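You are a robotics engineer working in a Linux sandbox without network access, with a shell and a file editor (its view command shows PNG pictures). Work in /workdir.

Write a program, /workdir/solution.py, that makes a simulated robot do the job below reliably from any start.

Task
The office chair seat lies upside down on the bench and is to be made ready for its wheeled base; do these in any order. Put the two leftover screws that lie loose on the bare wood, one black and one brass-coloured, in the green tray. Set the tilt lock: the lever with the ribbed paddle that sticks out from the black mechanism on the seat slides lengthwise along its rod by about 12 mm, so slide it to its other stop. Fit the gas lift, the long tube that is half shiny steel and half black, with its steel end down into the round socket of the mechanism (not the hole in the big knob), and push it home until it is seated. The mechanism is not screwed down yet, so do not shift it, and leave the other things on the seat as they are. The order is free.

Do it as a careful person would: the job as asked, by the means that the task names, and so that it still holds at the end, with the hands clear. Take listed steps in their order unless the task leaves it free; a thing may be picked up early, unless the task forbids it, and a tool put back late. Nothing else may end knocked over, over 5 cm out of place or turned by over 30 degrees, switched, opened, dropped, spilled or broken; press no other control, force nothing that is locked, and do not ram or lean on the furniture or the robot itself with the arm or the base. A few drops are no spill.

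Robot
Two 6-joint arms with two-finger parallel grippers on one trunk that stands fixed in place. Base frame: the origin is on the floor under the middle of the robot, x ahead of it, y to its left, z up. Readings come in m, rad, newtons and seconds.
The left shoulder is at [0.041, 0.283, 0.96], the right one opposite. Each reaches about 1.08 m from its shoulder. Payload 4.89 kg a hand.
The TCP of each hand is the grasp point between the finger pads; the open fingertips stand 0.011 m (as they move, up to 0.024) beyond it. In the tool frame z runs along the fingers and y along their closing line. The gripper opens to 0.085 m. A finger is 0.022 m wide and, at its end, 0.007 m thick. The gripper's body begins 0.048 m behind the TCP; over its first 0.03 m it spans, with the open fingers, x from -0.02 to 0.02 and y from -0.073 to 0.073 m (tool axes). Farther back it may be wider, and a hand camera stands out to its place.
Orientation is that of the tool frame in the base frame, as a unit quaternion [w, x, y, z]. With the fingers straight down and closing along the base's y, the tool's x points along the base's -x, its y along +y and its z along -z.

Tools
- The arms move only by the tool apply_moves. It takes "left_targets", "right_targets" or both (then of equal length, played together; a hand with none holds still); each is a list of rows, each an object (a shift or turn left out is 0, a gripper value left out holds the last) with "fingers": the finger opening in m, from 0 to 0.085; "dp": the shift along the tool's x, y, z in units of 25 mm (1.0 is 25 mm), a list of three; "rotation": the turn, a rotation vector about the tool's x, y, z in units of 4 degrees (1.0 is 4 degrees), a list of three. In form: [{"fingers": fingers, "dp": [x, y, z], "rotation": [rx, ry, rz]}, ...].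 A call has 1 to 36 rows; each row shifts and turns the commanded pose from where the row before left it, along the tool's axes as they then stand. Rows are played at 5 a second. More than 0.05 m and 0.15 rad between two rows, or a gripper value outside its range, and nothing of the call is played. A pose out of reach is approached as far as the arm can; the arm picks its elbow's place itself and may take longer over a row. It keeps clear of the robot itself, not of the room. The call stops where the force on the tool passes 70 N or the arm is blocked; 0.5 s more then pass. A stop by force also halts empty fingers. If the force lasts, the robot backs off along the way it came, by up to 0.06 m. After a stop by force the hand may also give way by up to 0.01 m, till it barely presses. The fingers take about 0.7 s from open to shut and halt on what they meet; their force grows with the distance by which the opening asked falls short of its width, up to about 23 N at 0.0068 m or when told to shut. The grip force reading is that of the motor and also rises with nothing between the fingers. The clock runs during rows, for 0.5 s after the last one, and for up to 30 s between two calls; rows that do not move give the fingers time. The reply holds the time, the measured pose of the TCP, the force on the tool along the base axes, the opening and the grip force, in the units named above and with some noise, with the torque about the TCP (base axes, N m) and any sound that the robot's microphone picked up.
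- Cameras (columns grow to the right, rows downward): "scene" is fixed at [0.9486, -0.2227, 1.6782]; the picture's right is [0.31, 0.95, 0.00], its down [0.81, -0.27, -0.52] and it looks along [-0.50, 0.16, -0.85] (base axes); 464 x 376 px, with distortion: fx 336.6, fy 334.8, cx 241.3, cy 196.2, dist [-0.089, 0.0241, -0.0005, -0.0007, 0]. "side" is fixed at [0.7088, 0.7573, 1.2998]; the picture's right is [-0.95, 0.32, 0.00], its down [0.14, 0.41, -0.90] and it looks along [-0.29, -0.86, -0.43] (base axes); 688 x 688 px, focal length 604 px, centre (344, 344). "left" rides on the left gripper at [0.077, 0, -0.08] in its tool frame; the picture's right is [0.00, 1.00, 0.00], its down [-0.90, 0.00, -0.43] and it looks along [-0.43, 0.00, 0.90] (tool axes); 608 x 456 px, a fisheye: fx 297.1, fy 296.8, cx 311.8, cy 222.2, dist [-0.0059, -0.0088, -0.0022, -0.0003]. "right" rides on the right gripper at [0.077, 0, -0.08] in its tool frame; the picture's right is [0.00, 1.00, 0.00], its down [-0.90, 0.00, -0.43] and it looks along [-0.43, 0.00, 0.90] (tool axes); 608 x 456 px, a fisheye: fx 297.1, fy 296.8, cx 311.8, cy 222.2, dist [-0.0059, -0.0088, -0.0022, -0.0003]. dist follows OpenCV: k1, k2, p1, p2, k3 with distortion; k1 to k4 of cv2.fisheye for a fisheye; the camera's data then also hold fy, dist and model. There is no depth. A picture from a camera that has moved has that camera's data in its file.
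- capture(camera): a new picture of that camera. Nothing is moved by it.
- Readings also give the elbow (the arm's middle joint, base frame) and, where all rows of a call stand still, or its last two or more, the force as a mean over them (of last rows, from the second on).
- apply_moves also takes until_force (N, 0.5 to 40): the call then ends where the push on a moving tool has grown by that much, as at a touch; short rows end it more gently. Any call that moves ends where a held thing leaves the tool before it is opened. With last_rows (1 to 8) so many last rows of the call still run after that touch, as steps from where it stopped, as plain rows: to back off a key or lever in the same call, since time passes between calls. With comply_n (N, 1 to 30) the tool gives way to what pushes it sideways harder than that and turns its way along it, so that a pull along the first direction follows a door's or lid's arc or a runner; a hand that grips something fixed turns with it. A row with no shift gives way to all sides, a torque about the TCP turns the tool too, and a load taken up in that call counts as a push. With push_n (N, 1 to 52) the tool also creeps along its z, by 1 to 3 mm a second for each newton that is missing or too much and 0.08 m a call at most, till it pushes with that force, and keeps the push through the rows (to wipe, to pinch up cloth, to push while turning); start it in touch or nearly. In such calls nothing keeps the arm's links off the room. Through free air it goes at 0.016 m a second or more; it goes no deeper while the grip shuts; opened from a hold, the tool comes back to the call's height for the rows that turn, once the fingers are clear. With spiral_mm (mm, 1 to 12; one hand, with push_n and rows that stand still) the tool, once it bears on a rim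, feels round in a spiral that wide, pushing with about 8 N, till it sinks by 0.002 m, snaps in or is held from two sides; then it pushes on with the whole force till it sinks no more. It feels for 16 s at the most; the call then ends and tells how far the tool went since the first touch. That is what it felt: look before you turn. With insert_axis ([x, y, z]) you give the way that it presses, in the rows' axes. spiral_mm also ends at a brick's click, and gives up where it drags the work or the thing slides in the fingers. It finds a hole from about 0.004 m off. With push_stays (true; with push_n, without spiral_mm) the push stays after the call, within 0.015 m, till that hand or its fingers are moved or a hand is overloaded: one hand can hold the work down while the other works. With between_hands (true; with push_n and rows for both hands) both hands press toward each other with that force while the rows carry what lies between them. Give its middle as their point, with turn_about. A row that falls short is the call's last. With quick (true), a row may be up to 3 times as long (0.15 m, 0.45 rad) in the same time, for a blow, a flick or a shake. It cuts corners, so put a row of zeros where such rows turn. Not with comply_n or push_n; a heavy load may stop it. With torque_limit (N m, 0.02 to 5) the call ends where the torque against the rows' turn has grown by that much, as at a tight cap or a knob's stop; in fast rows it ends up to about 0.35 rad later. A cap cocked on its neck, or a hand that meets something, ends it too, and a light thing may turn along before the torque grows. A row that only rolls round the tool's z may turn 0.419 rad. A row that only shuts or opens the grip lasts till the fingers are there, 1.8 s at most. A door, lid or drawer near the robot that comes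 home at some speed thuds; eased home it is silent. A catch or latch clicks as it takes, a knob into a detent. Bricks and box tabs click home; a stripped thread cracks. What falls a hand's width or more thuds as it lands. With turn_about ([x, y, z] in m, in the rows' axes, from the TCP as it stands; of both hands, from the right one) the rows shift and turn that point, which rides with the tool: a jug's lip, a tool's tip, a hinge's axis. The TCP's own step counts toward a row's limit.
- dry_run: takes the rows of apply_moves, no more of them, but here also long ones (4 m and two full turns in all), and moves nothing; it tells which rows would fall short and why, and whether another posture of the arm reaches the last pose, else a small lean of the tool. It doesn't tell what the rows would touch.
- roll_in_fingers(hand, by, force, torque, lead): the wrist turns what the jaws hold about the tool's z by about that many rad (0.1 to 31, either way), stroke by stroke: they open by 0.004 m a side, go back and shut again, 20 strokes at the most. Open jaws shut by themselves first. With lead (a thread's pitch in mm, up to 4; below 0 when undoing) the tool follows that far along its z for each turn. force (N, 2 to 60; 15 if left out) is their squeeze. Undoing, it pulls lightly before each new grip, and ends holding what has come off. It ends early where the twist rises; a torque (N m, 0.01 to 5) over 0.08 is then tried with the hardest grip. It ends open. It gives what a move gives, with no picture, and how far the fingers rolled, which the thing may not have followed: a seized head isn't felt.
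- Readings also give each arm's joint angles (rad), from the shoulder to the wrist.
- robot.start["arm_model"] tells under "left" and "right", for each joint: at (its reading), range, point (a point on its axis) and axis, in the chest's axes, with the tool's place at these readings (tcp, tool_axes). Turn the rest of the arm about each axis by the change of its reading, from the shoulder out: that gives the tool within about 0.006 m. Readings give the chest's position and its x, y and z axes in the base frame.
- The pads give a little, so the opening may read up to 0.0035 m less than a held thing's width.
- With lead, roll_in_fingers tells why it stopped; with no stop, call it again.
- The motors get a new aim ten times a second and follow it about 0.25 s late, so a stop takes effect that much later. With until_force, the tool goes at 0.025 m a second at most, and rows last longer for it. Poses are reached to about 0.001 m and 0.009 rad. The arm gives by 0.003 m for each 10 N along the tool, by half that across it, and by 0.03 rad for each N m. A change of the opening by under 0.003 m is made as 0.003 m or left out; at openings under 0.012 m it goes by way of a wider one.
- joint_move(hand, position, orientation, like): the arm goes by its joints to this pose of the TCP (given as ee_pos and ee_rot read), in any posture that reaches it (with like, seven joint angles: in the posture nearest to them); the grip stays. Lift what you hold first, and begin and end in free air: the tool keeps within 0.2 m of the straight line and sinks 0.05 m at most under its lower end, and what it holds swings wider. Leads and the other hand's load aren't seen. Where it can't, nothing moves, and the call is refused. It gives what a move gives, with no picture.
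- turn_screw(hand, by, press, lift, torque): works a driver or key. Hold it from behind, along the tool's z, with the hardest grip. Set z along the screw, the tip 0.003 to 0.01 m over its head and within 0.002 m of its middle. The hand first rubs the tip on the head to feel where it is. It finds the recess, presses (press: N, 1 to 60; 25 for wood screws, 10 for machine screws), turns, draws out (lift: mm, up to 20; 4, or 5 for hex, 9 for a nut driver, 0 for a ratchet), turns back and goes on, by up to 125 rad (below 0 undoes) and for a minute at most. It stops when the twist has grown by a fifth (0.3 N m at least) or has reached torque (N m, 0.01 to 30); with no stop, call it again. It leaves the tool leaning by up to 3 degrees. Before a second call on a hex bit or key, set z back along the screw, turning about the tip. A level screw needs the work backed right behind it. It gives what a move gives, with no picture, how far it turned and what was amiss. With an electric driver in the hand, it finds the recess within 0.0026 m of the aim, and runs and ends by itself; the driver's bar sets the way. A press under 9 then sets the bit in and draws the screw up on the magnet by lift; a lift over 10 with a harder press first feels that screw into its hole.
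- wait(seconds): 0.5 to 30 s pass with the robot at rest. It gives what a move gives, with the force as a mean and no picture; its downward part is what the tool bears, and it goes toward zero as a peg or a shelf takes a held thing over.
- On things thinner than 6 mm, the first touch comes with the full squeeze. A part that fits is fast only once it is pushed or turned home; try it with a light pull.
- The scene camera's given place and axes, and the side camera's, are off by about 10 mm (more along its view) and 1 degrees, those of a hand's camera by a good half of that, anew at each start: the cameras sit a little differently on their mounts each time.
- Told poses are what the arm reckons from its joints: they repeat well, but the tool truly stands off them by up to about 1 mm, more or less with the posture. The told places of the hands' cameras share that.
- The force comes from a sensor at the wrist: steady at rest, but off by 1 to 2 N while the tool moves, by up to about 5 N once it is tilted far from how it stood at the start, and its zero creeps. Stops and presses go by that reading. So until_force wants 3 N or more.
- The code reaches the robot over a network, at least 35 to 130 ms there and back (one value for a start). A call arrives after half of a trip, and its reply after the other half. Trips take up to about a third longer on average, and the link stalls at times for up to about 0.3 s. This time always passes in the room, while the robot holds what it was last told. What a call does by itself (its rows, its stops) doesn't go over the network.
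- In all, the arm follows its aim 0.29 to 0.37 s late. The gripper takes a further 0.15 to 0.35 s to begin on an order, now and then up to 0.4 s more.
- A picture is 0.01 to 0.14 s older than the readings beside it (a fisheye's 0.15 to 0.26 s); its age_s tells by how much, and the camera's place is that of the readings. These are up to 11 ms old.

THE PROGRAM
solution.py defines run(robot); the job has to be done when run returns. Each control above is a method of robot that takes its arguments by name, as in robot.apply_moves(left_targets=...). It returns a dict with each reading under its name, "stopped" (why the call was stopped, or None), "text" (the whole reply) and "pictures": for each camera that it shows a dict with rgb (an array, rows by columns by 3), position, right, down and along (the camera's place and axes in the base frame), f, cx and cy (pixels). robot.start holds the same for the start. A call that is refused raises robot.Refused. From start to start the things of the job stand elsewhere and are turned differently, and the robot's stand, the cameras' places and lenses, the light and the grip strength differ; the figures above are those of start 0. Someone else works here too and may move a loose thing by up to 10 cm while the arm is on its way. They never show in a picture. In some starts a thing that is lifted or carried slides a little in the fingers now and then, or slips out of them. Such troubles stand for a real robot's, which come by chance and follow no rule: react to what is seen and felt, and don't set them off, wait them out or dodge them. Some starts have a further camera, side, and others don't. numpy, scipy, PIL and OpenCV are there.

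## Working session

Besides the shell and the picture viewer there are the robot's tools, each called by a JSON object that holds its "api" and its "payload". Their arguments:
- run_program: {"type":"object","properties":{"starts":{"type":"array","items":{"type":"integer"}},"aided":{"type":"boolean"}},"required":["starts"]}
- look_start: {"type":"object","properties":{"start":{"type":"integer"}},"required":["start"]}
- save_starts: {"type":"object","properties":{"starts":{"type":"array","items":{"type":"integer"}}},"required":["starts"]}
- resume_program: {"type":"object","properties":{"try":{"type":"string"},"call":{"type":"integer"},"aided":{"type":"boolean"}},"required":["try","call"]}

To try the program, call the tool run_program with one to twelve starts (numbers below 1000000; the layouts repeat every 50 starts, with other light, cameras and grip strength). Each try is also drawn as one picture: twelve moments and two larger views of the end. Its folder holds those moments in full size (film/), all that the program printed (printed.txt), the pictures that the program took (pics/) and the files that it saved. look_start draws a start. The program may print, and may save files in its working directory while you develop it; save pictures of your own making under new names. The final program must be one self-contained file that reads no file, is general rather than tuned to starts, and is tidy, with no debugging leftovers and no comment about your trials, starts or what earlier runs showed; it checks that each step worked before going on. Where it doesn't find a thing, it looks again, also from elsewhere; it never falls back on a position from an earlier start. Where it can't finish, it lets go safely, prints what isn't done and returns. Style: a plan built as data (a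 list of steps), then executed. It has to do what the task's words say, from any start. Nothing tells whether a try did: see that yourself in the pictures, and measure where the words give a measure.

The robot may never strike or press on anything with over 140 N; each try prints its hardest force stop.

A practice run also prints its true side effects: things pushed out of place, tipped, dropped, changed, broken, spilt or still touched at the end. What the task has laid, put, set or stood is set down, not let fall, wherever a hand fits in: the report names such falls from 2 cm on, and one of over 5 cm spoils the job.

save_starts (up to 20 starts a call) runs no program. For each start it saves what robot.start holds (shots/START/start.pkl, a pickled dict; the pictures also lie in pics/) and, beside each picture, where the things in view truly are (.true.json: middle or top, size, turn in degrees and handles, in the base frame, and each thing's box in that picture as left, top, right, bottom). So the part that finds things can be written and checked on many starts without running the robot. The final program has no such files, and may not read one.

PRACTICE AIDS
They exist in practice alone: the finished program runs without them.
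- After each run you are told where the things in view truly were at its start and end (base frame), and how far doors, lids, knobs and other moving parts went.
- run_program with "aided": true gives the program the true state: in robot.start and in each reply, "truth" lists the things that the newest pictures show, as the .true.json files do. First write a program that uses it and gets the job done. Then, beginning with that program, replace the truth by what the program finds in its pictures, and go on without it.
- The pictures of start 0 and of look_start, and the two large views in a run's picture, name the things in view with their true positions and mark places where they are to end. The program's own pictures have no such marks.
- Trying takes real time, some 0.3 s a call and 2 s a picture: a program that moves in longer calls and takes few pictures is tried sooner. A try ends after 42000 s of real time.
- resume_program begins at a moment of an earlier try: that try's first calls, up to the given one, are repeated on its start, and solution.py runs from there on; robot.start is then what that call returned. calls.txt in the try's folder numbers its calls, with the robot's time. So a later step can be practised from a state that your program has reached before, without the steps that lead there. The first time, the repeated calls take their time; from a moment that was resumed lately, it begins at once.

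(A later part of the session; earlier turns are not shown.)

```bash
cd /workdir && sed -n 1,480p solution.py
```

```text
"""Make an upturned office chair seat ready for its base: stow two screws, fit the gas lift, set the tilt lock."""
import itertools
from collections import namedtuple
from contextlib import suppress
from functools import partial

import cv2
import numpy as np
from scipy import ndimage
from scipy.optimize import least_squares
from scipy.spatial.transform import Rotation

HANDS = ("left", "right")
UP = np.array([0.0, 0.0, 1.0])


class Trouble(Exception):
    """A step could not be carried out as meant."""


# ---------------------------------------------------------------- motion

CAMERA_IN_TOOL = np.array([0.077, 0.0, -0.08])
CAMERA_LOOKS = np.array([-0.43, 0.0, 0.903])
WIDE_OPEN = 0.085


def other(hand):
    return HANDS[hand == "left"]


def turn(axis, degrees):
    return Rotation.from_rotvec(np.radians(degrees) * np.asarray(axis, float)).as_matrix()


def tool(yaw, lean=0.0):
    """Fingers down; the camera faces the bearing yaw, and a negative lean swings the fingers that way."""
    return turn(UP, yaw) @ turn([0, 1, 0], 180 + lean)


def yaw_of(rot):
    return np.degrees(np.arctan2(-rot[0, 1], rot[1, 1]))


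def bearing(vector):
    return np.degrees(np.arctan2(vector[1], vector[0]))


def heading(degrees):
    return np.array([np.cos(np.radians(degrees)), np.sin(np.radians(degrees)), 0.0])


def wrap(degrees, period=360):
    return (degrees + period / 2) % period - period / 2


def unit(vector):
    return vector / np.linalg.norm(vector)


def at_height(points, z):
    return points * np.array([1, 1, 0]) + UP * z


def facing(target, distance, yaw, lean):
    """The tool pose whose camera looks straight at target from that distance."""
    rot = tool(yaw, lean)
    return target - rot @ (CAMERA_LOOKS * distance + CAMERA_IN_TOOL), rot


def poses_along(path, stride, swing):
    """The path in short steps; the yaw never crosses 180 degrees, so the wrist does not wind up."""
    poses = [path[0]]
    for (p0, r0), (p1, r1) in zip(path, path[1:]):
        yaw0, yaw1 = yaw_of(r0), yaw_of(r1)
        base = turn(UP, -yaw0) @ r0
        tilt = Rotation.from_matrix(base.T @ turn(UP, -yaw1) @ r1).as_rotvec(degrees=True)
        angle = np.radians(abs(yaw1 - yaw0) + np.linalg.norm(tilt))
        count = int(np.ceil(max(np.linalg.norm(p1 - p0) / stride, angle / swing)))
        poses += [(p0 + share * (p1 - p0), turn(UP, yaw0 + share * (yaw1 - yaw0)) @ base @ turn(tilt, share))
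                  for share in np.linspace(0, 1, count + 1)[1:]]
    return poses


def rows_along(path, stride, swing):
    poses = poses_along(path, stride, swing)
    return [{"dp": list(r0.T @ (p1 - p0) / 0.025), "rotation": list(Rotation.from_matrix(r0.T @ r1).as_rotvec(degrees=True) / 4)}
            for (p0, r0), (p1, r1) in zip(poses, poses[1:])]


class Arms:
    """The two arms with their latest readings."""

    def __init__(self, robot):
        self.robot = robot
        self.reply = robot.start
        self.snapped = False

    def pose(self, hand):
        w, x, y, z = self.reply[hand + "_ee_rot"]
        return np.array(self.reply[hand + "_ee_pos"]), Rotation.from_quat([x, y, z, w]).as_matrix()

    def place(self, hand):
        return self.pose(hand)[0]

    def force(self, hand):
        return np.array(self.reply.get(hand + "_mean force", self.reply[hand + "_force"]))

    def width(self, hand):
        return self.reply[hand + "_grip_width"]

    def play(self, rows, rest=3, **options):
        """Play each hand's rows together and then stand still; tells why it was stopped, if it was."""
        count = max(map(len, rows.values())) + rest
        padded = {hand: own + [{}] * (count - len(own)) for hand, own in rows.items()}
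        for part in np.array_split(np.arange(count), -(-count // 36)):
            targets = {hand + "_targets": own[part[0]:part[-1] + 1] for hand, own in padded.items()}
            self.reply = self.robot.apply_moves(**targets, **options)
            self.snapped |= any(line.startswith("heard") and "snap" in line for line in self.reply["text"].splitlines())
            if self.reply["stopped"]:
                break
        return self.reply["stopped"]

    def rest(self):
        self.play({"left": []})

    def can_follow(self, hand, path):
        rows = rows_along([self.pose(hand)] + list(path), 0.3, 0.6)
        try:
            return "every row is in reach" in self.robot.dry_run(**{hand + "_targets": rows})["text"]
        except self.robot.Refused:
            return False

    def travel(self, paths, stride=0.04, swing=0.14, opening=None):
        """Take each hand through its poses, in free air; tells what kept them from arriving, if anything did."""
        rows = {hand: rows_along([self.pose(hand)] + list(path), stride, swing) for hand, path in paths.items()}
        if opening is not None:
            rows = {hand: [{**row, "fingers": opening} for row in own] for hand, own in rows.items()}
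        stopped = self.play(rows)
        if stopped:
            self.rest()
            return stopped
        return "out of reach" if any(np.linalg.norm(self.place(hand) - path[-1][0]) > 0.015 for hand, path in paths.items()) else None

    def go(self, hand, *path, **options):
        hindrance = self.travel({hand: path}, **options)
        if hindrance:
            raise Trouble(f"the {hand} hand did not get to {np.round(path[-1][0], 3)} ({hindrance})")

    def shift(self, hands, vector, stride=0.02, **options):
        """Shift the commanded poses by a base-frame vector, whatever load the hands bear."""
        count = int(np.ceil(np.linalg.norm(vector) / stride)) or 1
        return self.play({hand: [{"dp": list(self.pose(hand)[1].T @ vector / count / 0.025)}] * count
                          for hand in hands}, **options)

    def feel(self, hand, vector, force, stride=0.004):
        """Shift slowly until something pushes back; tells whether it did."""
        touched = self.shift([hand], vector, stride, rest=0, until_force=force)
        self.rest()
        return bool(touched)

    def grip(self, hands, opening):
        self.play({hand: [{"fingers": opening}] for hand in hands}, rest=5)


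# ---------------------------------------------------------------- cameras

def block(xs, ys, zs):
    return np.array(list(itertools.product(xs, ys, zs)))


def fingertip_reach(opening):
    """How far the fingertips stand beyond the TCP; they swing on an arc."""
    return 0.057 * np.sqrt(1 - (opening / 0.114 - 0.1) ** 2) - 0.0327


def gripper_parts(opening):
    """Corners of the convex parts of a gripper, in its tool frame."""
    tip, gap = fingertip_reach(opening), opening / 2
    parts = [block([-0.038, 0.038], [-0.04, 0.04], [-0.11, -0.075]), block([-0.02, 0.02], [-0.045, 0.045], [-0.08, -0.048])]
    for side in (-1, 1):
        knuckle = block([-0.02, 0.02], side * np.array([gap, gap + 0.032]), [tip - 0.055, tip - 0.042])
        parts.append(np.vstack([block([-0.011, 0.011], side * np.array([gap, gap + 0.007]), [tip]),
                                block([-0.011, 0.011], side * np.array([gap, gap + 0.015]), [tip - 0.042])]))
        parts.append(np.vstack([knuckle, block([-0.02, 0.02], side * np.array([0.005, 0.05 + gap / 2]), [-0.08])]))
    return parts


def outline(corners, steps=5):
    """Points on all lines between the corners of a convex part."""
    share = np.linspace(0, 1, steps)[:, None]
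    return np.vstack([a + share * (b - a) for a, b in itertools.combinations(corners, 2)])


class View:
    """A fisheye picture of a hand camera and the place it was taken from."""

    def __init__(self, picture, hand, opening, mount):
        self.hand = hand
        self.rgb = np.ascontiguousarray(picture["rgb"])
        self.told_place = np.array(picture["position"], float)
        self.told_axes = Rotation.from_matrix(np.column_stack([picture[k] for k in ("right", "down", "along")])).as_matrix()
        self.focal = np.array([picture["f"], picture.get("fy", picture["f"])], float)
        self.centre = np.array([picture["cx"], picture["cy"]], float)
        self.lens = np.append(np.array(picture.get("dist", np.zeros(4)), float)[::-1], 1.0)
        self.opening = opening
        self.set_mount(mount)
        self.clear = self.find_clear()
        self.log = np.log(self.rgb.astype(np.float32) + 6)

    def set_mount(self, mount):
        self.place = self.told_place + self.told_axes @ mount[:3]
        self.axes = self.told_axes @ Rotation.from_rotvec(mount[3:]).as_matrix()

    def find_clear(self):
        """The pixels that show neither the rim of the lens nor the own gripper."""
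        rows, cols = np.indices(self.rgb.shape[:2])
        clear = (np.hypot(cols - self.centre[0], rows - self.centre[1]) < 0.99 * self.focal[0]).astype(np.uint8)
        in_camera = np.array([[0, 1, 0], np.cross(CAMERA_LOOKS, [0, 1, 0]), CAMERA_LOOKS])
        for part in gripper_parts(self.opening):
            points = self.told_place + (outline(part) - CAMERA_IN_TOOL) @ in_camera.T @ self.told_axes.T
            cv2.fillConvexPoly(clear, cv2.convexHull(self.project(points).astype(np.int32)), 0)
        return cv2.erode(clear, np.ones((9, 9), np.uint8), borderValue=0)

    def project(self, points):
        local = (points - self.place) @ self.axes
        radius = np.hypot(local[..., 0], local[..., 1]) + 1e-9
        angle = np.minimum(np.arctan2(radius, local[..., 2]), 1.4)
        return local[..., :2] * (angle * np.polyval(self.lens, angle ** 2) / radius)[..., None] * self.focal + self.centre

    def own_rays(self, pixels):
        flat = (pixels - self.centre) / self.focal
        radius = np.hypot(flat[..., 0], flat[..., 1]) + 1e-9
        angle = radius
        for _ in range(5):
            angle = radius / np.polyval(self.lens, angle ** 2)
        return np.concatenate([flat * (np.sin(angle) / radius)[..., None], np.cos(angle)[..., None]], -1)

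    def sample(self, points, layer=None):
        """The layer (log colour by default) at points of shape (rows, columns, 3), and where that is in sight."""
        pixels = self.project(points).astype(np.float32)
        values = cv2.remap(self.log if layer is None else layer, pixels, None, cv2.INTER_LINEAR)
        return values, cv2.remap(self.clear, pixels, None, cv2.INTER_NEAREST) > 0


def grid(low, high, z, step):
    """Points of a level patch; rows run along x and columns along y."""
    xs, ys = np.meshgrid(np.arange(low[0], high[0], step), np.arange(low[1], high[1], step), indexing="ij")
    return np.dstack([xs, ys, np.full_like(xs, z)])


def matched_rays(views):
    """For each pair of views, the rays of the texture points that both show."""
    found = []
    for view in views:
        grey = cv2.createCLAHE(3.0, (6, 6)).apply(cv2.cvtColor(view.rgb, cv2.COLOR_RGB2GRAY))
        keys, looks = cv2.SIFT_create(1500, contrastThreshold=0.015).detectAndCompute(grey, view.clear)
        if len(keys) > 10:
            pixels = np.array([key.pt for key in keys]) - 0.25
            found.append((view, view.own_rays(pixels), np.sqrt(looks / looks.sum(1, keepdims=True))))
    pairs = []
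    for (a, rays_a, looks_a), (b, rays_b, looks_b) in itertools.combinations(found, 2):
        likeness = looks_a @ looks_b.T
        best = likeness.argmax(1)
        second, first = np.partition(likeness, -2, axis=1)[:, -2:].T
        sure = (1 - first < 0.64 * (1 - second)) & (likeness.argmax(0)[best] == np.arange(len(best)))
        if sure.sum() >= 8 and np.linalg.norm(a.place - b.place) > 0.04:
            pairs.append([a, b, rays_a[sure], rays_b[best[sure]]])
    return pairs


def ray_misses(a, b, rays_a, rays_b):
    """By how many pixels the paired rays miss each other."""
    one, two, base = rays_a @ a.axes.T, rays_b @ b.axes.T, b.place - a.place
    normal = np.cross(base, one)
    return a.focal[0] * (normal * two).sum(1) / np.sqrt((normal ** 2).sum(1) + (np.cross(base, two) ** 2).sum(1))


def ray_meetings(a, b, rays_a, rays_b):
    one, two = rays_a @ a.axes.T, rays_b @ b.axes.T
    normal = np.cross(one, two)
    reach = (np.cross(b.place - a.place, two) * normal).sum(1) / (normal ** 2).sum(1)
    return a.place + reach[:, None] * one


def calibrate(views):
    """Fit how both cameras sit on their mounts, from the texture they share; also gives that texture's points."""
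    pairs = matched_rays(views)
    spread = np.tile(np.repeat([0.005, 0.01], 3), 2)

    def misses(mounts):
        for view in views:
            view.set_mount(mounts.reshape(2, 6)[HANDS.index(view.hand)])
        return [ray_misses(*pair) for pair in pairs]

    mounts = np.zeros(12)
    for gate, scale in ((20, 3.0), (4, 0.8), (1.8, 0.5)):
        for pair, miss in zip(pairs, misses(mounts)):
            pair[2:] = pair[2][abs(miss) < gate], pair[3][abs(miss) < gate]
        if sum(len(pair[2]) for pair in pairs) < 150:
            raise Trouble("the pictures share too little texture to calibrate the cameras")
        mounts = least_squares(lambda m: np.concatenate(misses(m) + [0.3 * m / spread]), mounts,
                               loss="cauchy", f_scale=scale, x_scale=spread).x
    misses(mounts)
    return dict(zip(HANDS, mounts.reshape(2, 6))), np.vstack([ray_meetings(*pair) for pair in pairs])


# ---------------------------------------------------------------- finding things

TRAY_LENGTH, TRAY_WIDTH, TRAY_HEIGHT, TRAY_FLOOR = 0.13, 0.09, 0.025, 0.002
STEEL_LENGTH, STEEL_RADIUS = 0.203, 0.014
SLEEVE_LENGTH, SLEEVE_RADIUS = 0.188, 0.025
SCREW_LENGTH = {"black": 0.039, "brass": 0.029}
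TRAY_SHAPE = [(-TRAY_LENGTH / 2, TRAY_LENGTH / 2, TRAY_WIDTH / 2)]
LIFT_SHAPE = [(-STEEL_LENGTH, 0, STEEL_RADIUS), (0, SLEEVE_LENGTH, SLEEVE_RADIUS)]

Thing = namedtuple("Thing", "at angle score")
Screw = namedtuple("Screw", "at angle upright score")


def ramp(values, zero, one):
    return np.clip((values - zero) / (one - zero), 0, 1).astype(np.float32)


def bench_level(points):
    """The height at which most texture points lie, below the shoulders."""
    heights = points[(points[:, 2] > 0.5) & (points[:, 2] < 1.0), 2]
    counts, edges = np.histogram(heights, np.arange(0.5, 1.0, 0.004))
    peak = edges[counts.argmax()] + 0.002
    return np.median(heights[abs(heights - peak) < 0.006])


def wood_colour(views, bench_points):
    samples = [view.sample(bench_points[None]) for view in views]
    colours = np.vstack([colour[seen] for colour, seen in samples])
    colours = colours[colours[:, 0] - colours[:, 2] > np.percentile(colours[:, 0] - colours[:, 2], 30)]
    return np.median(colours - colours[:, 1:2], axis=0)


def classify(view, wood):
    """Give the view its layers: how much each pixel looks like wood, the tray or the seat, and how light it is."""
    red, green, blue = cv2.split(cv2.GaussianBlur(view.log, (0, 0), 1.0) - wood.astype(np.float32))
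    warmth, greenness = red - blue, green - (red + blue) / 2
    view.wood = ramp(warmth, -0.3, -0.14) * ramp(warmth, 0.45, 0.3) * ramp(abs(greenness), 0.16, 0.1)
    plain = (view.wood > 0.9) & (view.clear > 0)
    view.light = green - np.median(green[plain] if plain.any() else green)
    view.green = ramp(green - red, 0.2, 0.27) * ramp(greenness, 0.0, 0.035) * ramp(view.light, -1.0, -0.7)
    view.dull = ramp(warmth, -0.14, -0.3) * ramp(view.light, 0.15, -0.05) * (1 - view.green)


def sharpness(view, points):
    ray = view.place - points
    return (ray[..., 2] / (ray ** 2).sum(-1)) ** 2


def fuse(views, points, layer):
    """The mean of a layer over the views, the sharper ones counting more; and where any of them sees."""
    total, weight = np.zeros((2,) + points.shape[:2])
    for view in views:
        values, seen = view.sample(points, getattr(view, layer))
        total += values * seen * sharpness(view, points)
        weight += seen * sharpness(view, points)
    return total / np.maximum(weight, 1e-9), weight > 0


def beside(points, boxes, at, angle):
    """How far the points lie outside a shape made of boxes (from, to, half width), seen from above."""
    along, across = (points - at) @ heading(angle), abs((points - at) @ heading(angle + 90))
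    return np.min([np.maximum(np.maximum(a - along, along - b), across - w) for a, b, w in boxes], axis=0)


def fit_shape(evidence, points, boxes, angles, band=0.012):
    """Where the shape best covers the evidence (-1 to 1) and has none around it."""
    step = points[1, 0, 0] - points[0, 0, 0]
    half = int((np.abs(boxes).max() + 2 * band) * 1.1 / step) + 12
    offsets = np.dstack([*np.mgrid[-half:half + 1, -half:half + 1] * step, np.zeros((2 * half + 1,) * 2)])
    best = Thing(None, 0.0, -1.0)
    for angle in angles:
        outside = beside(offsets, boxes, 0, angle)
        inner = ramp(outside, step / 2, -step / 2)
        outer = ramp(outside, band + step, band) - inner
        kernel = (inner / inner.sum() - outer / outer.sum()) / 2
        score = cv2.filter2D(evidence.astype(np.float32), -1, kernel, borderType=cv2.BORDER_CONSTANT)
        peak = np.unravel_index(score.argmax(), score.shape)
        if score[peak] > best.score:
            best = Thing(points[peak], angle, score[peak])
    return best


def find_shape(views, region, z, evidence, boxes, period):
    points = grid(*region, z, 0.004)
    rough = fit_shape(evidence(views, points), points, boxes, np.arange(0, period, 5.0))
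    reach = np.abs(boxes).max() + 0.05
    points = grid(rough.at - reach, rough.at + reach, z, 0.0015)
    return fit_shape(evidence(views, points), points, boxes, rough.angle + np.arange(-4, 4.1, 0.8))


def tray_evidence(views, points):
    """Only within its footprint does the tray show both at the level of its rim and at that of its foot."""
    return np.min([ramp(fuse(views, level, "green")[0], 0.1, 0.6) - fuse(views, level, "wood")[0]
                   for level in (points, points - UP * (TRAY_HEIGHT - 2 * TRAY_FLOOR))], axis=0)


def lift_evidence(views, points):
    wood, seen = fuse(views, points, "wood")
    return (1 - 2 * wood * ramp(fuse(views, points, "light")[0], -1.0, -0.7)) * seen


def find_tray(views, region, bench):
    """The middle of the tray's rim and the bearing of its long side."""
    return find_shape(views, region, bench + TRAY_HEIGHT, tray_evidence, TRAY_SHAPE, 180)


def find_lift(views, region, bench):
    """The point of the lying gas lift's axis where its sleeve begins, and the bearing from steel to sleeve."""
    lift = find_shape(views, region, bench + SLEEVE_RADIUS, lift_evidence, LIFT_SHAPE, 360)
    axis, side = heading(lift.angle), heading(lift.angle + 90)
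    along, across = np.arange(-0.03, 0.03, 0.0005), np.arange(-0.012, 0.012, 0.001)
    top = lift.at + UP * STEEL_RADIUS + along[:, None, None] * axis + across[:, None] * side
    shine = fuse(views, top, "light")[0].max(axis=1)
    return lift._replace(at=lift.at + axis * along[np.argmax(shine[:-8] - shine[8:]) + 4])


def local_median(patch, size):
    coarse = np.clip(patch * 45, 0, 255).astype(np.uint8)
    return cv2.GaussianBlur(cv2.medianBlur(coarse, size // 2 * 2 + 1).astype(np.float32) + 0.5, (0, 0), 1.5) / 45


def specks(views, points, on_wood):
    """How much darker, brighter and yellower than its surroundings each point looks, over the views."""
    step = points[1, 0, 0] - points[0, 0, 0]
    size = int(0.026 / step)
    marks = np.zeros((3,) + points.shape[:2])
    weight, offered, witnesses = np.zeros_like(marks)
    for view in views:
        colour, seen = view.sample(points)
        if not seen.any():
            continue
        red, green, blue = cv2.split(cv2.GaussianBlur(colour, (0, 0), 0.0008 / step))
        tint = 2.5 + (4 * (green - 0.3 * red - 0.7 * blue) if on_wood else 3 * (red - 0.5 * green - 0.5 * blue))
        light, tint = green - local_median(green, size), tint - local_median(tint, size)
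        usable = seen * (ramp(cv2.blur(view.sample(points, view.wood)[0], (size, size)), 0.55, 0.75) if on_wood else 1)
        sharp = sharpness(view, points)
        marks += usable * sharp * np.array([ramp(light, -0.3, -0.8), ramp(light, 0.1, 0.35), ramp(tint, 0.1, 0.35)])
        weight += usable * sharp
        offered += seen * sharp
        witnesses += usable
    trust = ramp(weight / np.maximum(offered, 1e-9), 0.15, 0.35) * ramp(witnesses, 0, min(len(views), 3))
    return marks / np.maximum(weight, 1e-9) * trust


def find_screw(views, region, floor, kind, step, allowed, on_wood=True, stances=(False, True)):
    """The best match for that screw, lying or standing on its tip, at the points that allowed() lets through."""
    half = SCREW_LENGTH[kind] / 2
    found = []
    for upright in stances:
        points = grid(*region, floor + (2 * half - 0.003 if upright else 0.005), step)
        dark, bright, yellow = specks(views, points, on_wood)
        brassy = yellow if not on_wood else bright if upright else np.maximum(bright, yellow)
        evidence = dark if kind == "black" else brassy
        boxes, angles = ([(-0.0045, 0.0045, 0.0045)], [0]) if upright else ([(-half, half, 0.003)], np.arange(0, 180, 6.0))
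        fit = fit_shape(2 * evidence * allowed(points), points, boxes, angles, band=0.007)
        found.append(Screw(fit.at, fit.angle, upright, fit.score))
    return max(found, key=lambda screw: screw.score)


# ---------------------------------------------------------------- finding the mechanism

SOCKET_HEIGHT, SOCKET_RADIUS = 0.128, 0.014
KNOB_HEIGHT, KNOB_HOLE_RADIUS, KNOB_RADIUS, KNOB_TO_SOCKET = 0.204, 0.0106, 0.04, 0.0806
ROD_RADIUS, HUB_RADIUS = 0.004, 0.0085
HUB_HALFWAY, LEVER_TRAVEL = np.array([0.01, -0.1965, -0.0125]), 0.012
FINE = 0.0002

Sighting = namedtuple("Sighting", "side offset slope score")


def shifted(patch, cells, shear=0.0):
    """The patch as read that many cells (rows, columns) farther on, and by shear more columns for each row."""
    warp = np.float32([[1, shear, cells[1]], [0, 1, cells[0]]])
```

```bash
cd /workdir && sed -n 480,900p solution.py
```

```text
    warp = np.float32([[1, shear, cells[1]], [0, 1, cells[0]]])
    return cv2.warpAffine(patch.astype(np.float32), warp, patch.shape[::-1], flags=cv2.INTER_LINEAR | cv2.WARP_INVERSE_MAP)


def hole_score(views, points, radius, gap, contrast):
    """How much each point looks like the middle of a dark round hole."""
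    step = points[1, 0, 0] - points[0, 0, 0]
    light, seen = fuse(views, points, "light")
    rays = [heading(angle) / step for angle in range(0, 360, 15)]
    rises = [(shifted(light, ray * (radius + gap)) - shifted(light, ray * (radius - gap)))
             * (shifted(seen, ray * (radius + gap)) * shifted(seen, ray * (radius - gap)) > 0.99) for ray in rays]
    return np.tanh(np.array(rises) / contrast).mean(axis=0)


def rough_holes(views, points, radius):
    return hole_score(views, points, radius, 0.0025, 0.25)


def agreed_holes(views, points, radius):
    """A hole at another height lies elsewhere for each view, so two views must show it at the same point."""
    votes = np.sort([rough_holes([view], points, radius) for view in views], axis=0)
    return cv2.GaussianBlur(np.minimum(votes[-2], rough_holes(views, points, radius)), (0, 0), 1.0)


def pair_holes(views, region, bench, holes):
    step = 0.0015
    points = grid(*region, bench + SOCKET_HEIGHT, step)
    socket, knob = holes(views, points, SOCKET_RADIUS), holes(views, at_height(points, bench + KNOB_HEIGHT), KNOB_HOLE_RADIUS)
    best = Thing(None, 0.0, -1.0)
    for angle in np.arange(-180, 180, 1.0):
        score = (socket + shifted(knob, -heading(angle) * KNOB_TO_SOCKET / step)) / 2
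        peak = np.unravel_index(score.argmax(), score.shape)
        if score[peak] > best.score:
            best = Thing(points[peak], angle, score[peak])
    return best


def find_mechanism(views, region, bench):
    """The middle of the socket's rim and its bearing from the knob, told apart by their sizes and heights."""
    return pair_holes(views, around(pair_holes(views, region, bench, rough_holes).at, 0.24), bench, agreed_holes)


def find_socket(view, near):
    """The middle of the socket's rim as one close view shows it."""
    points = grid(near - 0.03, near + 0.03, near[2], FINE)
    score = hole_score([view], points, SOCKET_RADIUS, 0.0012, 0.8)
    peak = np.unravel_index(score.argmax(), score.shape)
    return Thing(points[peak], 0.0, score[peak])


def edge_strip(view, origin, axis, along, reach):
    """In a strip that faces the camera: its sideways direction, the edges that run along the axis, and those across it."""
    side = unit(np.cross(axis, view.place - origin))
    colour, seen = view.sample(origin + along[:, None, None] * axis + np.arange(-reach, reach, FINE)[:, None] * side)
    seen = cv2.erode(seen.astype(np.uint8), np.ones((5, 15)))
    lengthwise = np.gradient(cv2.GaussianBlur(colour, (0, 0), 2.0), FINE, axis=1)
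    crosswise = np.gradient(cv2.GaussianBlur(colour, (0, 0), 3.0), along, axis=0)
    return side, *(np.tanh(np.linalg.norm(rise, axis=2) / full) * seen for rise, full in ((lengthwise, 400), (crosswise, 150)))


def sight_rod(view, origin, axis, parts, reach, most_slope):
    """How a plain round rod of parts (from, to, radius) lies across the view: its offset at the origin and its slope."""
    along = np.arange(parts[0][0], parts[-1][1], 0.001)
    side, *layers = edge_strip(view, origin, axis, along, reach)
    distance = np.linalg.norm(np.cross(axis, view.place - origin))
    best = Sighting(side, 0.0, 0.0, -1.0)
    for slope in np.arange(-most_slope, most_slope, 0.002):
        straight = [shifted(layer, (0, slope * along[0] / FINE), slope * 0.001 / FINE) for layer in layers]
        score = 0
        for start, end, radius in parts:
            edges, marks = (layer[(along >= start) & (along < end)].mean(axis=0, keepdims=True) for layer in straight)
            cells = radius / np.sqrt(1 - (radius / distance) ** 2) / FINE
            flanks = np.sqrt(shifted(edges, (0, cells)) * shifted(edges, (0, -cells)))
            score += (flanks - 2 * cv2.blur(marks, (int(cells) * 2 - 5, 1)))[0] / len(parts)
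        if score.max() > best.score:
            best = Sighting(side, score.argmax() * FINE - reach, slope, score.max())
    return best


def steel_light(view, origin, axis, along):
    """How light the side of the steel tube that faces the camera looks, at each station along it and across it."""
    side, arc = unit(np.cross(axis, view.place - origin)), np.linspace(-1.0, 1.0, 15)[:, None]
    skin = STEEL_RADIUS * (np.cos(arc) * np.cross(side, axis) + np.sin(arc) * side)
    return view.sample(origin + along[:, None, None] * axis + skin, view.light)[0]


def first_peak(profile):
    start = np.argmax(profile >= 0.5 * profile.max())
    return start + profile[start:start + 13].argmax()


def find_shoulder(view, near, axis):
    """How far along the axis from near the steel of the held lift meets the sleeve, and how plain that is to see."""
    along = np.arange(-0.08, 0.02, 0.0005)
    light = steel_light(view, near, axis, along)
    drop = np.tanh(light[:-8] - light[8:]).mean(axis=1)
    return along[first_peak(drop) + 4], drop.max()


def find_tube(views, tip):
    """The lower end and the axis of the steel tube that hangs about upright with that end near tip."""
    axis = UP
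    for reach, most_slope in ((0.06, 0.2), (0.035, 0.08), (0.022, 0.014)):
        sightings = [sight_rod(view, tip, axis, [(0.025, 0.14, STEEL_RADIUS)], reach, most_slope) for view in views]
        across = np.linalg.pinv([sighting.side for sighting in sightings] + [axis])[:, :-1]
        tip = tip + across @ [sighting.offset for sighting in sightings]
        axis = unit(axis + across @ [sighting.slope for sighting in sightings])
    along = np.arange(-0.04, 0.04, 0.0005)
    drop = 0
    for view in views:
        light = steel_light(view, tip, axis, along)
        drop += np.tanh(light[8:] - light[:-8]).mean(axis=1)
    return tip + axis * along[-4 - 1 - first_peak(drop[::-1])], axis, min(sighting.score for sighting in sightings)


def find_lever(view, mechanism):
    """Where the paddle's hub begins on the rod, and the rod's direction toward the mechanism."""
    axis = heading(mechanism.angle + 90)
    origin = mechanism.at + turn(UP, mechanism.angle) @ HUB_HALFWAY
    sighting = sight_rod(view, origin, axis, [(-0.028, -0.012, HUB_RADIUS), (0.015, 0.08, ROD_RADIUS)], 0.035, 0.14)
    origin, axis = origin + sighting.offset * sighting.side, unit(axis + sighting.slope * sighting.side)
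    along = np.arange(-0.017, 0.017, 0.0004)
    marks = edge_strip(view, origin, axis, along, HUB_RADIUS)[2].mean(axis=1)
    weight = np.maximum(marks - 0.7 * marks.max(), 0)
    return Thing(origin + axis * (weight @ along) / weight.sum(), bearing(axis), min(sighting.score, marks.max() - np.median(marks)))


# ---------------------------------------------------------------- the bench and its free room

WORKSPACE = np.array([0.1, -0.5]), np.array([1.1, 0.52])
CELL = 0.004
SEAT_HEIGHT, CLUTTER_HEIGHT = 0.095, 0.04
BEAM_FRONT, BEAM_TOP = 0.18, 0.88


def around(point, reach):
    return point - reach, point + reach


def filled_hull(mask):
    hull = np.zeros(mask.shape, np.uint8)
    if mask.any():
        cv2.fillConvexPoly(hull, cv2.convexHull(cv2.findNonZero(mask.astype(np.uint8))), 1)
    return hull > 0


def largest_patch(mask):
    labels, _ = ndimage.label(mask)
    return mask & (labels == np.bincount(labels[mask], minlength=1).argmax())


class Scene:
    """Where everything is, as a set of views from all around shows it; what they do not show is None."""

    def __init__(self, views, bench):
        self.bench = bench
        self.cells = grid(*WORKSPACE, bench, CELL)
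        self.tray = self.if_sure(find_tray(views, WORKSPACE, bench), 0.35)
        self.lift = self.if_sure(find_lift(views, WORKSPACE, bench), 0.52)
        self.mechanism = self.if_sure(find_mechanism(views, WORKSPACE, bench), 0.74)
        wood = largest_patch(ndimage.binary_opening(fuse(views, self.cells, "wood")[0] > 0.7, iterations=3))
        wood = ndimage.binary_closing(wood, iterations=3)
        self.seat = self.find_seat(views)
        taken = self.seat | self.under(self.tray, TRAY_SHAPE, 0.004) | self.under(self.lift, LIFT_SHAPE, 0.008)
        self.bare = ndimage.binary_erosion(wood & ~taken, iterations=2)
        self.clutter = ndimage.binary_opening(filled_hull(wood) & ~wood & ~ndimage.binary_dilation(taken, iterations=6), iterations=2)
        region = self.cells[self.bare].min(axis=0), self.cells[self.bare].max(axis=0)
        self.screws = {kind: self.if_sure(find_screw(views, region, bench, kind, 0.0015, self.is_bare), 0.38) for kind in SCREW_LENGTH}

    @staticmethod
    def if_sure(thing, score):
        return thing if thing.score > score else None

    def find_seat(self, views):
        """The cells under the seat: at its widest levels, nearly all views show dull cloth there."""
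        solid = np.zeros(self.cells.shape[:2], bool)
        for level in (0.055, 0.07):
            samples = [view.sample(self.cells + UP * level, view.dull) for view in views]
            solid |= sum(dull * seen for dull, seen in samples) > 0.7 * sum(seen for _, seen in samples)
        core = largest_patch(ndimage.binary_opening(solid & (self.cells[..., 0] > BEAM_FRONT + 0.08), iterations=4))
        return filled_hull(ndimage.binary_dilation(core, iterations=12, mask=solid))

    def under(self, thing, shape, margin=0.0):
        return beside(self.cells, shape, thing.at, thing.angle) < margin if thing else np.zeros(self.cells.shape[:2], bool)

    def index(self, points):
        return np.moveaxis((points - self.cells[0, 0]) / CELL, -1, 0)

    def is_bare(self, points):
        return ndimage.map_coordinates(self.bare, self.index(points)[:2], order=0)

    def room(self, without):
        """A function that tells how far points are from all that stands on the bench, except the named thing."""
        parts = [(self.seat, SEAT_HEIGHT), (self.clutter, CLUTTER_HEIGHT), (self.cells[..., 0] < BEAM_FRONT, BEAM_TOP - self.bench),
                 (self.under(self.tray, TRAY_SHAPE) & ~self.under(self.tray, TRAY_SHAPE, -0.006), TRAY_HEIGHT),
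                 (self.under(self.mechanism, [(-KNOB_TO_SOCKET - KNOB_RADIUS, 0.03, KNOB_RADIUS)]), KNOB_HEIGHT)]
        if without != "lift":
            parts += [(self.under(self.lift, [box]), SLEEVE_RADIUS + box[2]) for box in LIFT_SHAPE]
        for kind, screw in self.screws.items():
            if screw and kind != without:
                half, height = (0.006, SCREW_LENGTH[kind]) if screw.upright else (SCREW_LENGTH[kind] / 2, 0.012)
                parts.append((self.under(screw, [(-half, half, 0.006)]), height))
        heights = np.max([mask * height for mask, height in parts], axis=0)
        distance = ndimage.distance_transform_edt(heights[..., None] <= np.arange(0, 0.25, CELL)) * CELL - CELL / 2
        return lambda points: ndimage.map_coordinates(distance, self.index(points), order=1, mode="nearest")


def hand_points(opening):
    """Points on a gripper with its camera and wrist, in the tool frame."""
    camera = block([0.03, 0.1], [-0.02, 0.02], [-0.135, -0.068])
    plug = block([-0.065, -0.03], [-0.02, 0.02], [-0.15, -0.09])
    wrist = block([-0.04, 0.04], [-0.04, 0.04], [-0.2, -0.11])
    return np.unique(np.vstack([outline(part) for part in gripper_parts(opening) + [camera, plug, wrist]]).round(4), axis=0)


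def clearance(room, points, poses):
    return room(np.vstack([place + points @ rot.T for place, rot in poses])).min()


def lowest(points, rot):
    return (points @ rot[2]).min()


def carry_path(room, points, start, end, floor):
    """A low way from above start to above end that keeps the points clear, if there is one."""
    detours = [0 * UP] + [0.07 * heading(angle) for angle in range(0, 360, 45)]
    for height in (TRAY_HEIGHT + 0.012, 0.065, SEAT_HEIGHT + 0.035):
        z = floor + height - min(lowest(points, start[1]), lowest(points, end[1]))
        first, last = (at_height(start[0], z), start[1]), (at_height(end[0], z), end[1])
        wanted = min(0.008, clearance(room, points, [first, last]) - 0.001)
        paths = [[first, (first[0] + a, first[1]), (last[0] + b, last[1]), last] for a in detours for b in detours]
        paths.sort(key=lambda path: np.linalg.norm(np.diff([place for place, _ in path], axis=0), axis=1).sum())
        for path in paths:
            if clearance(room, points, poses_along(path, 0.015, 0.15)) > wanted:
                return path
    return None


# ---------------------------------------------------------------- the job: looking

# Where both hands stop to take pictures of the whole bench: x, y, z, yaw, lean.
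SURVEY = [
    {"left": (0.60, 0.28, 1.05, 0, 0), "right": (0.70, -0.10, 1.12, 0, 0)},
    {"left": (0.42, 0.28, 1.00, 0, 20), "right": (0.80, -0.20, 1.10, 80, -15)},
    {"left": (0.45, 0.28, 0.98, -70, -25), "right": (0.55, -0.25, 1.02, 60, -20)},
    {"left": (0.78, 0.12, 1.10, -70, -10), "right": (0.38, -0.18, 1.00, 0, 20)},
    {"left": (0.42, 0.08, 1.00, 50, 15), "right": (0.45, -0.25, 1.00, -50, 10)},
    {"left": (0.50, 0.30, 1.00, 130, 0), "right": (0.48, -0.04, 1.00, -130, 0)},
]
PARKED = {"left": (np.array([0.45, 0.52, 1.08]), tool(0)), "right": (np.array([0.45, -0.52, 1.08]), tool(0))}
CRUISE_HEIGHT, HOVER_HEIGHT = 0.25, 0.145
EMPTY = 0.0015

Load = namedtuple("Load", "hand way_back opening")


class Workplace:
    """The robot at the bench: what it knows of the scene, and how it looks and gets out of trouble."""

    def __init__(self, robot):
        self.robot = robot
        self.arms = Arms(robot)
        self.mounts = dict.fromkeys(HANDS, np.zeros(6))
        self.wood = {}
        self.scene = None
        self.stale = True
        self.surveys = 0
        self.load = None

    def picture(self, hand):
        picture = self.robot.capture(camera=hand)["pictures"][hand]
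        return View(picture, hand, self.arms.width(hand), self.mounts[hand])

    def look(self, hand, *path, **options):
        if path:
            self.arms.go(hand, *path, **options)
        view = self.picture(hand)
        classify(view, self.wood[hand])
        return view

    def survey(self):
        """Look over the whole bench, each time from other sides."""
        twist = (0, 25, -25)[self.surveys % 3]
        self.surveys += 1
        views = []
        for stop in SURVEY:
            self.arms.travel({hand: [(np.array([x, y, z]), tool(np.clip(yaw + twist, -130, 130), lean))]
                              for hand, (x, y, z, yaw, lean) in stop.items()}, opening=WIDE_OPEN)
            views += [self.picture(hand) for hand in HANDS]
        self.mounts, texture = calibrate(views)
        bench = bench_level(texture)
        for hand in HANDS:
            own = [view for view in views if view.hand == hand]
            self.wood[hand] = wood_colour(own, texture[abs(texture[:, 2] - bench) < 0.003])
            for view in own:
                classify(view, self.wood[hand])
        self.scene, self.stale = Scene(views, bench), False

    def current_scene(self):
        if self.stale:
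            self.survey()
        return self.scene

    def above(self, pose, height):
        return at_height(pose[0], self.scene.bench + height), pose[1]

    def way_up(self, hand):
        here = self.arms.pose(hand)
        return [self.above(here, CRUISE_HEIGHT)] if self.scene and here[0][2] < self.scene.bench + CRUISE_HEIGHT - 0.02 else []

    def way_to(self, hand, pose):
        """The path over everything on the bench to where the hand hovers above the pose."""
        return self.way_up(hand) + [self.above(pose, CRUISE_HEIGHT), self.above(pose, HOVER_HEIGHT)]

    def park(self, hand):
        if np.linalg.norm(self.arms.place(hand) - PARKED[hand][0]) > 0.02:
            self.arms.go(hand, *self.way_up(hand), PARKED[hand])

    def lower(self, hand, pose, last, stride=0.003):
        """Straight down to the pose, feeling for anything in the way over the last stretch; tells how far short it ended."""
        self.arms.go(hand, (pose[0] + UP * last, pose[1]), stride=0.02)
        self.arms.feel(hand, pose[0] - self.arms.place(hand), 4, stride)
        return self.arms.place(hand)[2] - pose[0][2]

    def carry(self, path, **options):
        """Take the laden hand along the path, which then is part of its way back."""
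        self.load.way_back[:0] = path[::-1]
        self.arms.go(self.load.hand, *path, stride=0.025, **options)

    def put_back(self):
        """Lay whatever a hand carries back where it was taken from, raise the hands, and trust the scene no longer."""
        self.stale = True
        if self.load:
            (hand, path, opening), self.load = self.load, None
            nearest = np.argmin([np.linalg.norm(place - self.arms.place(hand)) for place, _ in path])
            for pose in path[nearest:-1]:
                if self.arms.width(hand) > EMPTY:
                    self.arms.travel({hand: [pose]}, stride=0.025, swing=0.1)
            if self.arms.width(hand) > EMPTY:
                self.arms.feel(hand, path[-1][0] - self.arms.place(hand), 4)
            self.arms.grip([hand], opening)
        for hand in HANDS:
            if self.way_up(hand):
                self.arms.travel({hand: self.way_up(hand)})


# ---------------------------------------------------------------- the job: screws

PICK_OPENING, RELEASE_OPENING = 0.03, 0.022
LEANS = (0, 15, -15, 30, -30)


class Screws:
    """Takes the loose screws to the tray."""

    def __init__(self, place):
        self.place = place
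        self.arms = place.arms
        self.stowed = []
        self.tried = []

    def stow(self, kind):
        scene = self.place.current_scene()
        if not scene.tray:
            raise Trouble("the tray is not to be seen")
        hand = "right"
        if scene.screws[kind]:
            hand, ends = self.pick(kind)
            self.lay_down(kind, hand, ends)
        if not self.lies_in_tray(kind, hand):
            raise Trouble(f"the {kind} screw is not to be seen in the tray")

    def grasp_pose(self, screw, yaw, lean):
        """The fingertips reach the bench beside a lying screw, and halfway down a standing one."""
        rot = tool(yaw, lean)
        tips = block([-0.011, 0.011], [0], [fingertip_reach(0.006)])
        height = self.place.scene.bench + (0.013 if screw.upright else 0.001) - lowest(tips, rot)
        pinch = rot[:, 2] * (tips[0, 2] - (0.012 if screw.upright else 0.004))
        return at_height(screw.at - pinch, height), rot

    def times_tried(self, pose):
        return sum(np.linalg.norm(pose[0] - place) < 0.012 and np.trace(rot.T @ pose[1]) > 2.85 for place, rot in self.tried)

    def choose_grasp(self, kind):
        scene = self.place.scene
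        screw, room, points = scene.screws[kind], scene.room(kind), hand_points(PICK_OPENING)
        yaws = ([(yaw, 0) for yaw in range(-150, 151, 15)] if screw.upright else
                [(wrap(screw.angle + flip + skew), skew) for flip in (0, 180) for skew in (0, 18, -18)])
        nearer = "left" if screw.at[1] > 0.15 else "right"
        options = []
        for (yaw, skew), lean, hand in itertools.product(yaws, LEANS, HANDS):
            pose = self.grasp_pose(screw, yaw, lean)
            free = clearance(room, points, [pose])
            if free > 0:
                cost = abs(lean) / 60 + abs(skew) / 30 + abs(yaw) / 200 + (hand != nearer) - 120 * min(free, 0.02)
                options.append((cost + 2 * self.times_tried(pose), hand, yaw, lean))
        for _, hand, yaw, lean in sorted(options)[:30]:
            self.place.park(other(hand))
            pose = self.grasp_pose(screw, yaw, lean)
            over_tray = self.place.above((scene.tray.at, tool(0)), HOVER_HEIGHT)
            if self.arms.can_follow(hand, self.place.way_to(hand, pose) + [pose, over_tray]):
                return hand, yaw, lean
        raise Trouble(f"no hand fits around the {kind} screw")

    def pick(self, kind):
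        """Take the screw; gives the hand and the screw's ends in that hand's frame."""
        scene = self.place.scene
        screw = scene.screws[kind]
        hand, yaw, lean = self.choose_grasp(kind)
        view = self.place.look(hand, *self.place.way_to(hand, self.grasp_pose(screw, yaw, lean)), opening=WIDE_OPEN)
        seen = find_screw([view], around(screw.at, 0.04), scene.bench, kind, 0.0007, scene.is_bare, stances=[screw.upright])
        if seen.score < 0.35 or np.linalg.norm(seen.at - screw.at) > 0.007:
            raise Trouble(f"the {kind} screw is no longer where it was")
        screw = screw._replace(at=(screw.at + seen.at) / 2)
        pose = self.grasp_pose(screw, yaw, lean)
        self.tried.append(pose)
        self.arms.go(hand, self.place.above(pose, HOVER_HEIGHT - 0.01), opening=PICK_OPENING)
        if self.place.lower(hand, (pose[0] + UP * (0 if screw.upright else 0.004), pose[1]), 0.1, 0.005) > 0.004:
            raise Trouble(f"something is in the way to the {kind} screw")
        if not screw.upright:
            self.arms.feel(hand, UP * -0.009, 3, 0.001)
```

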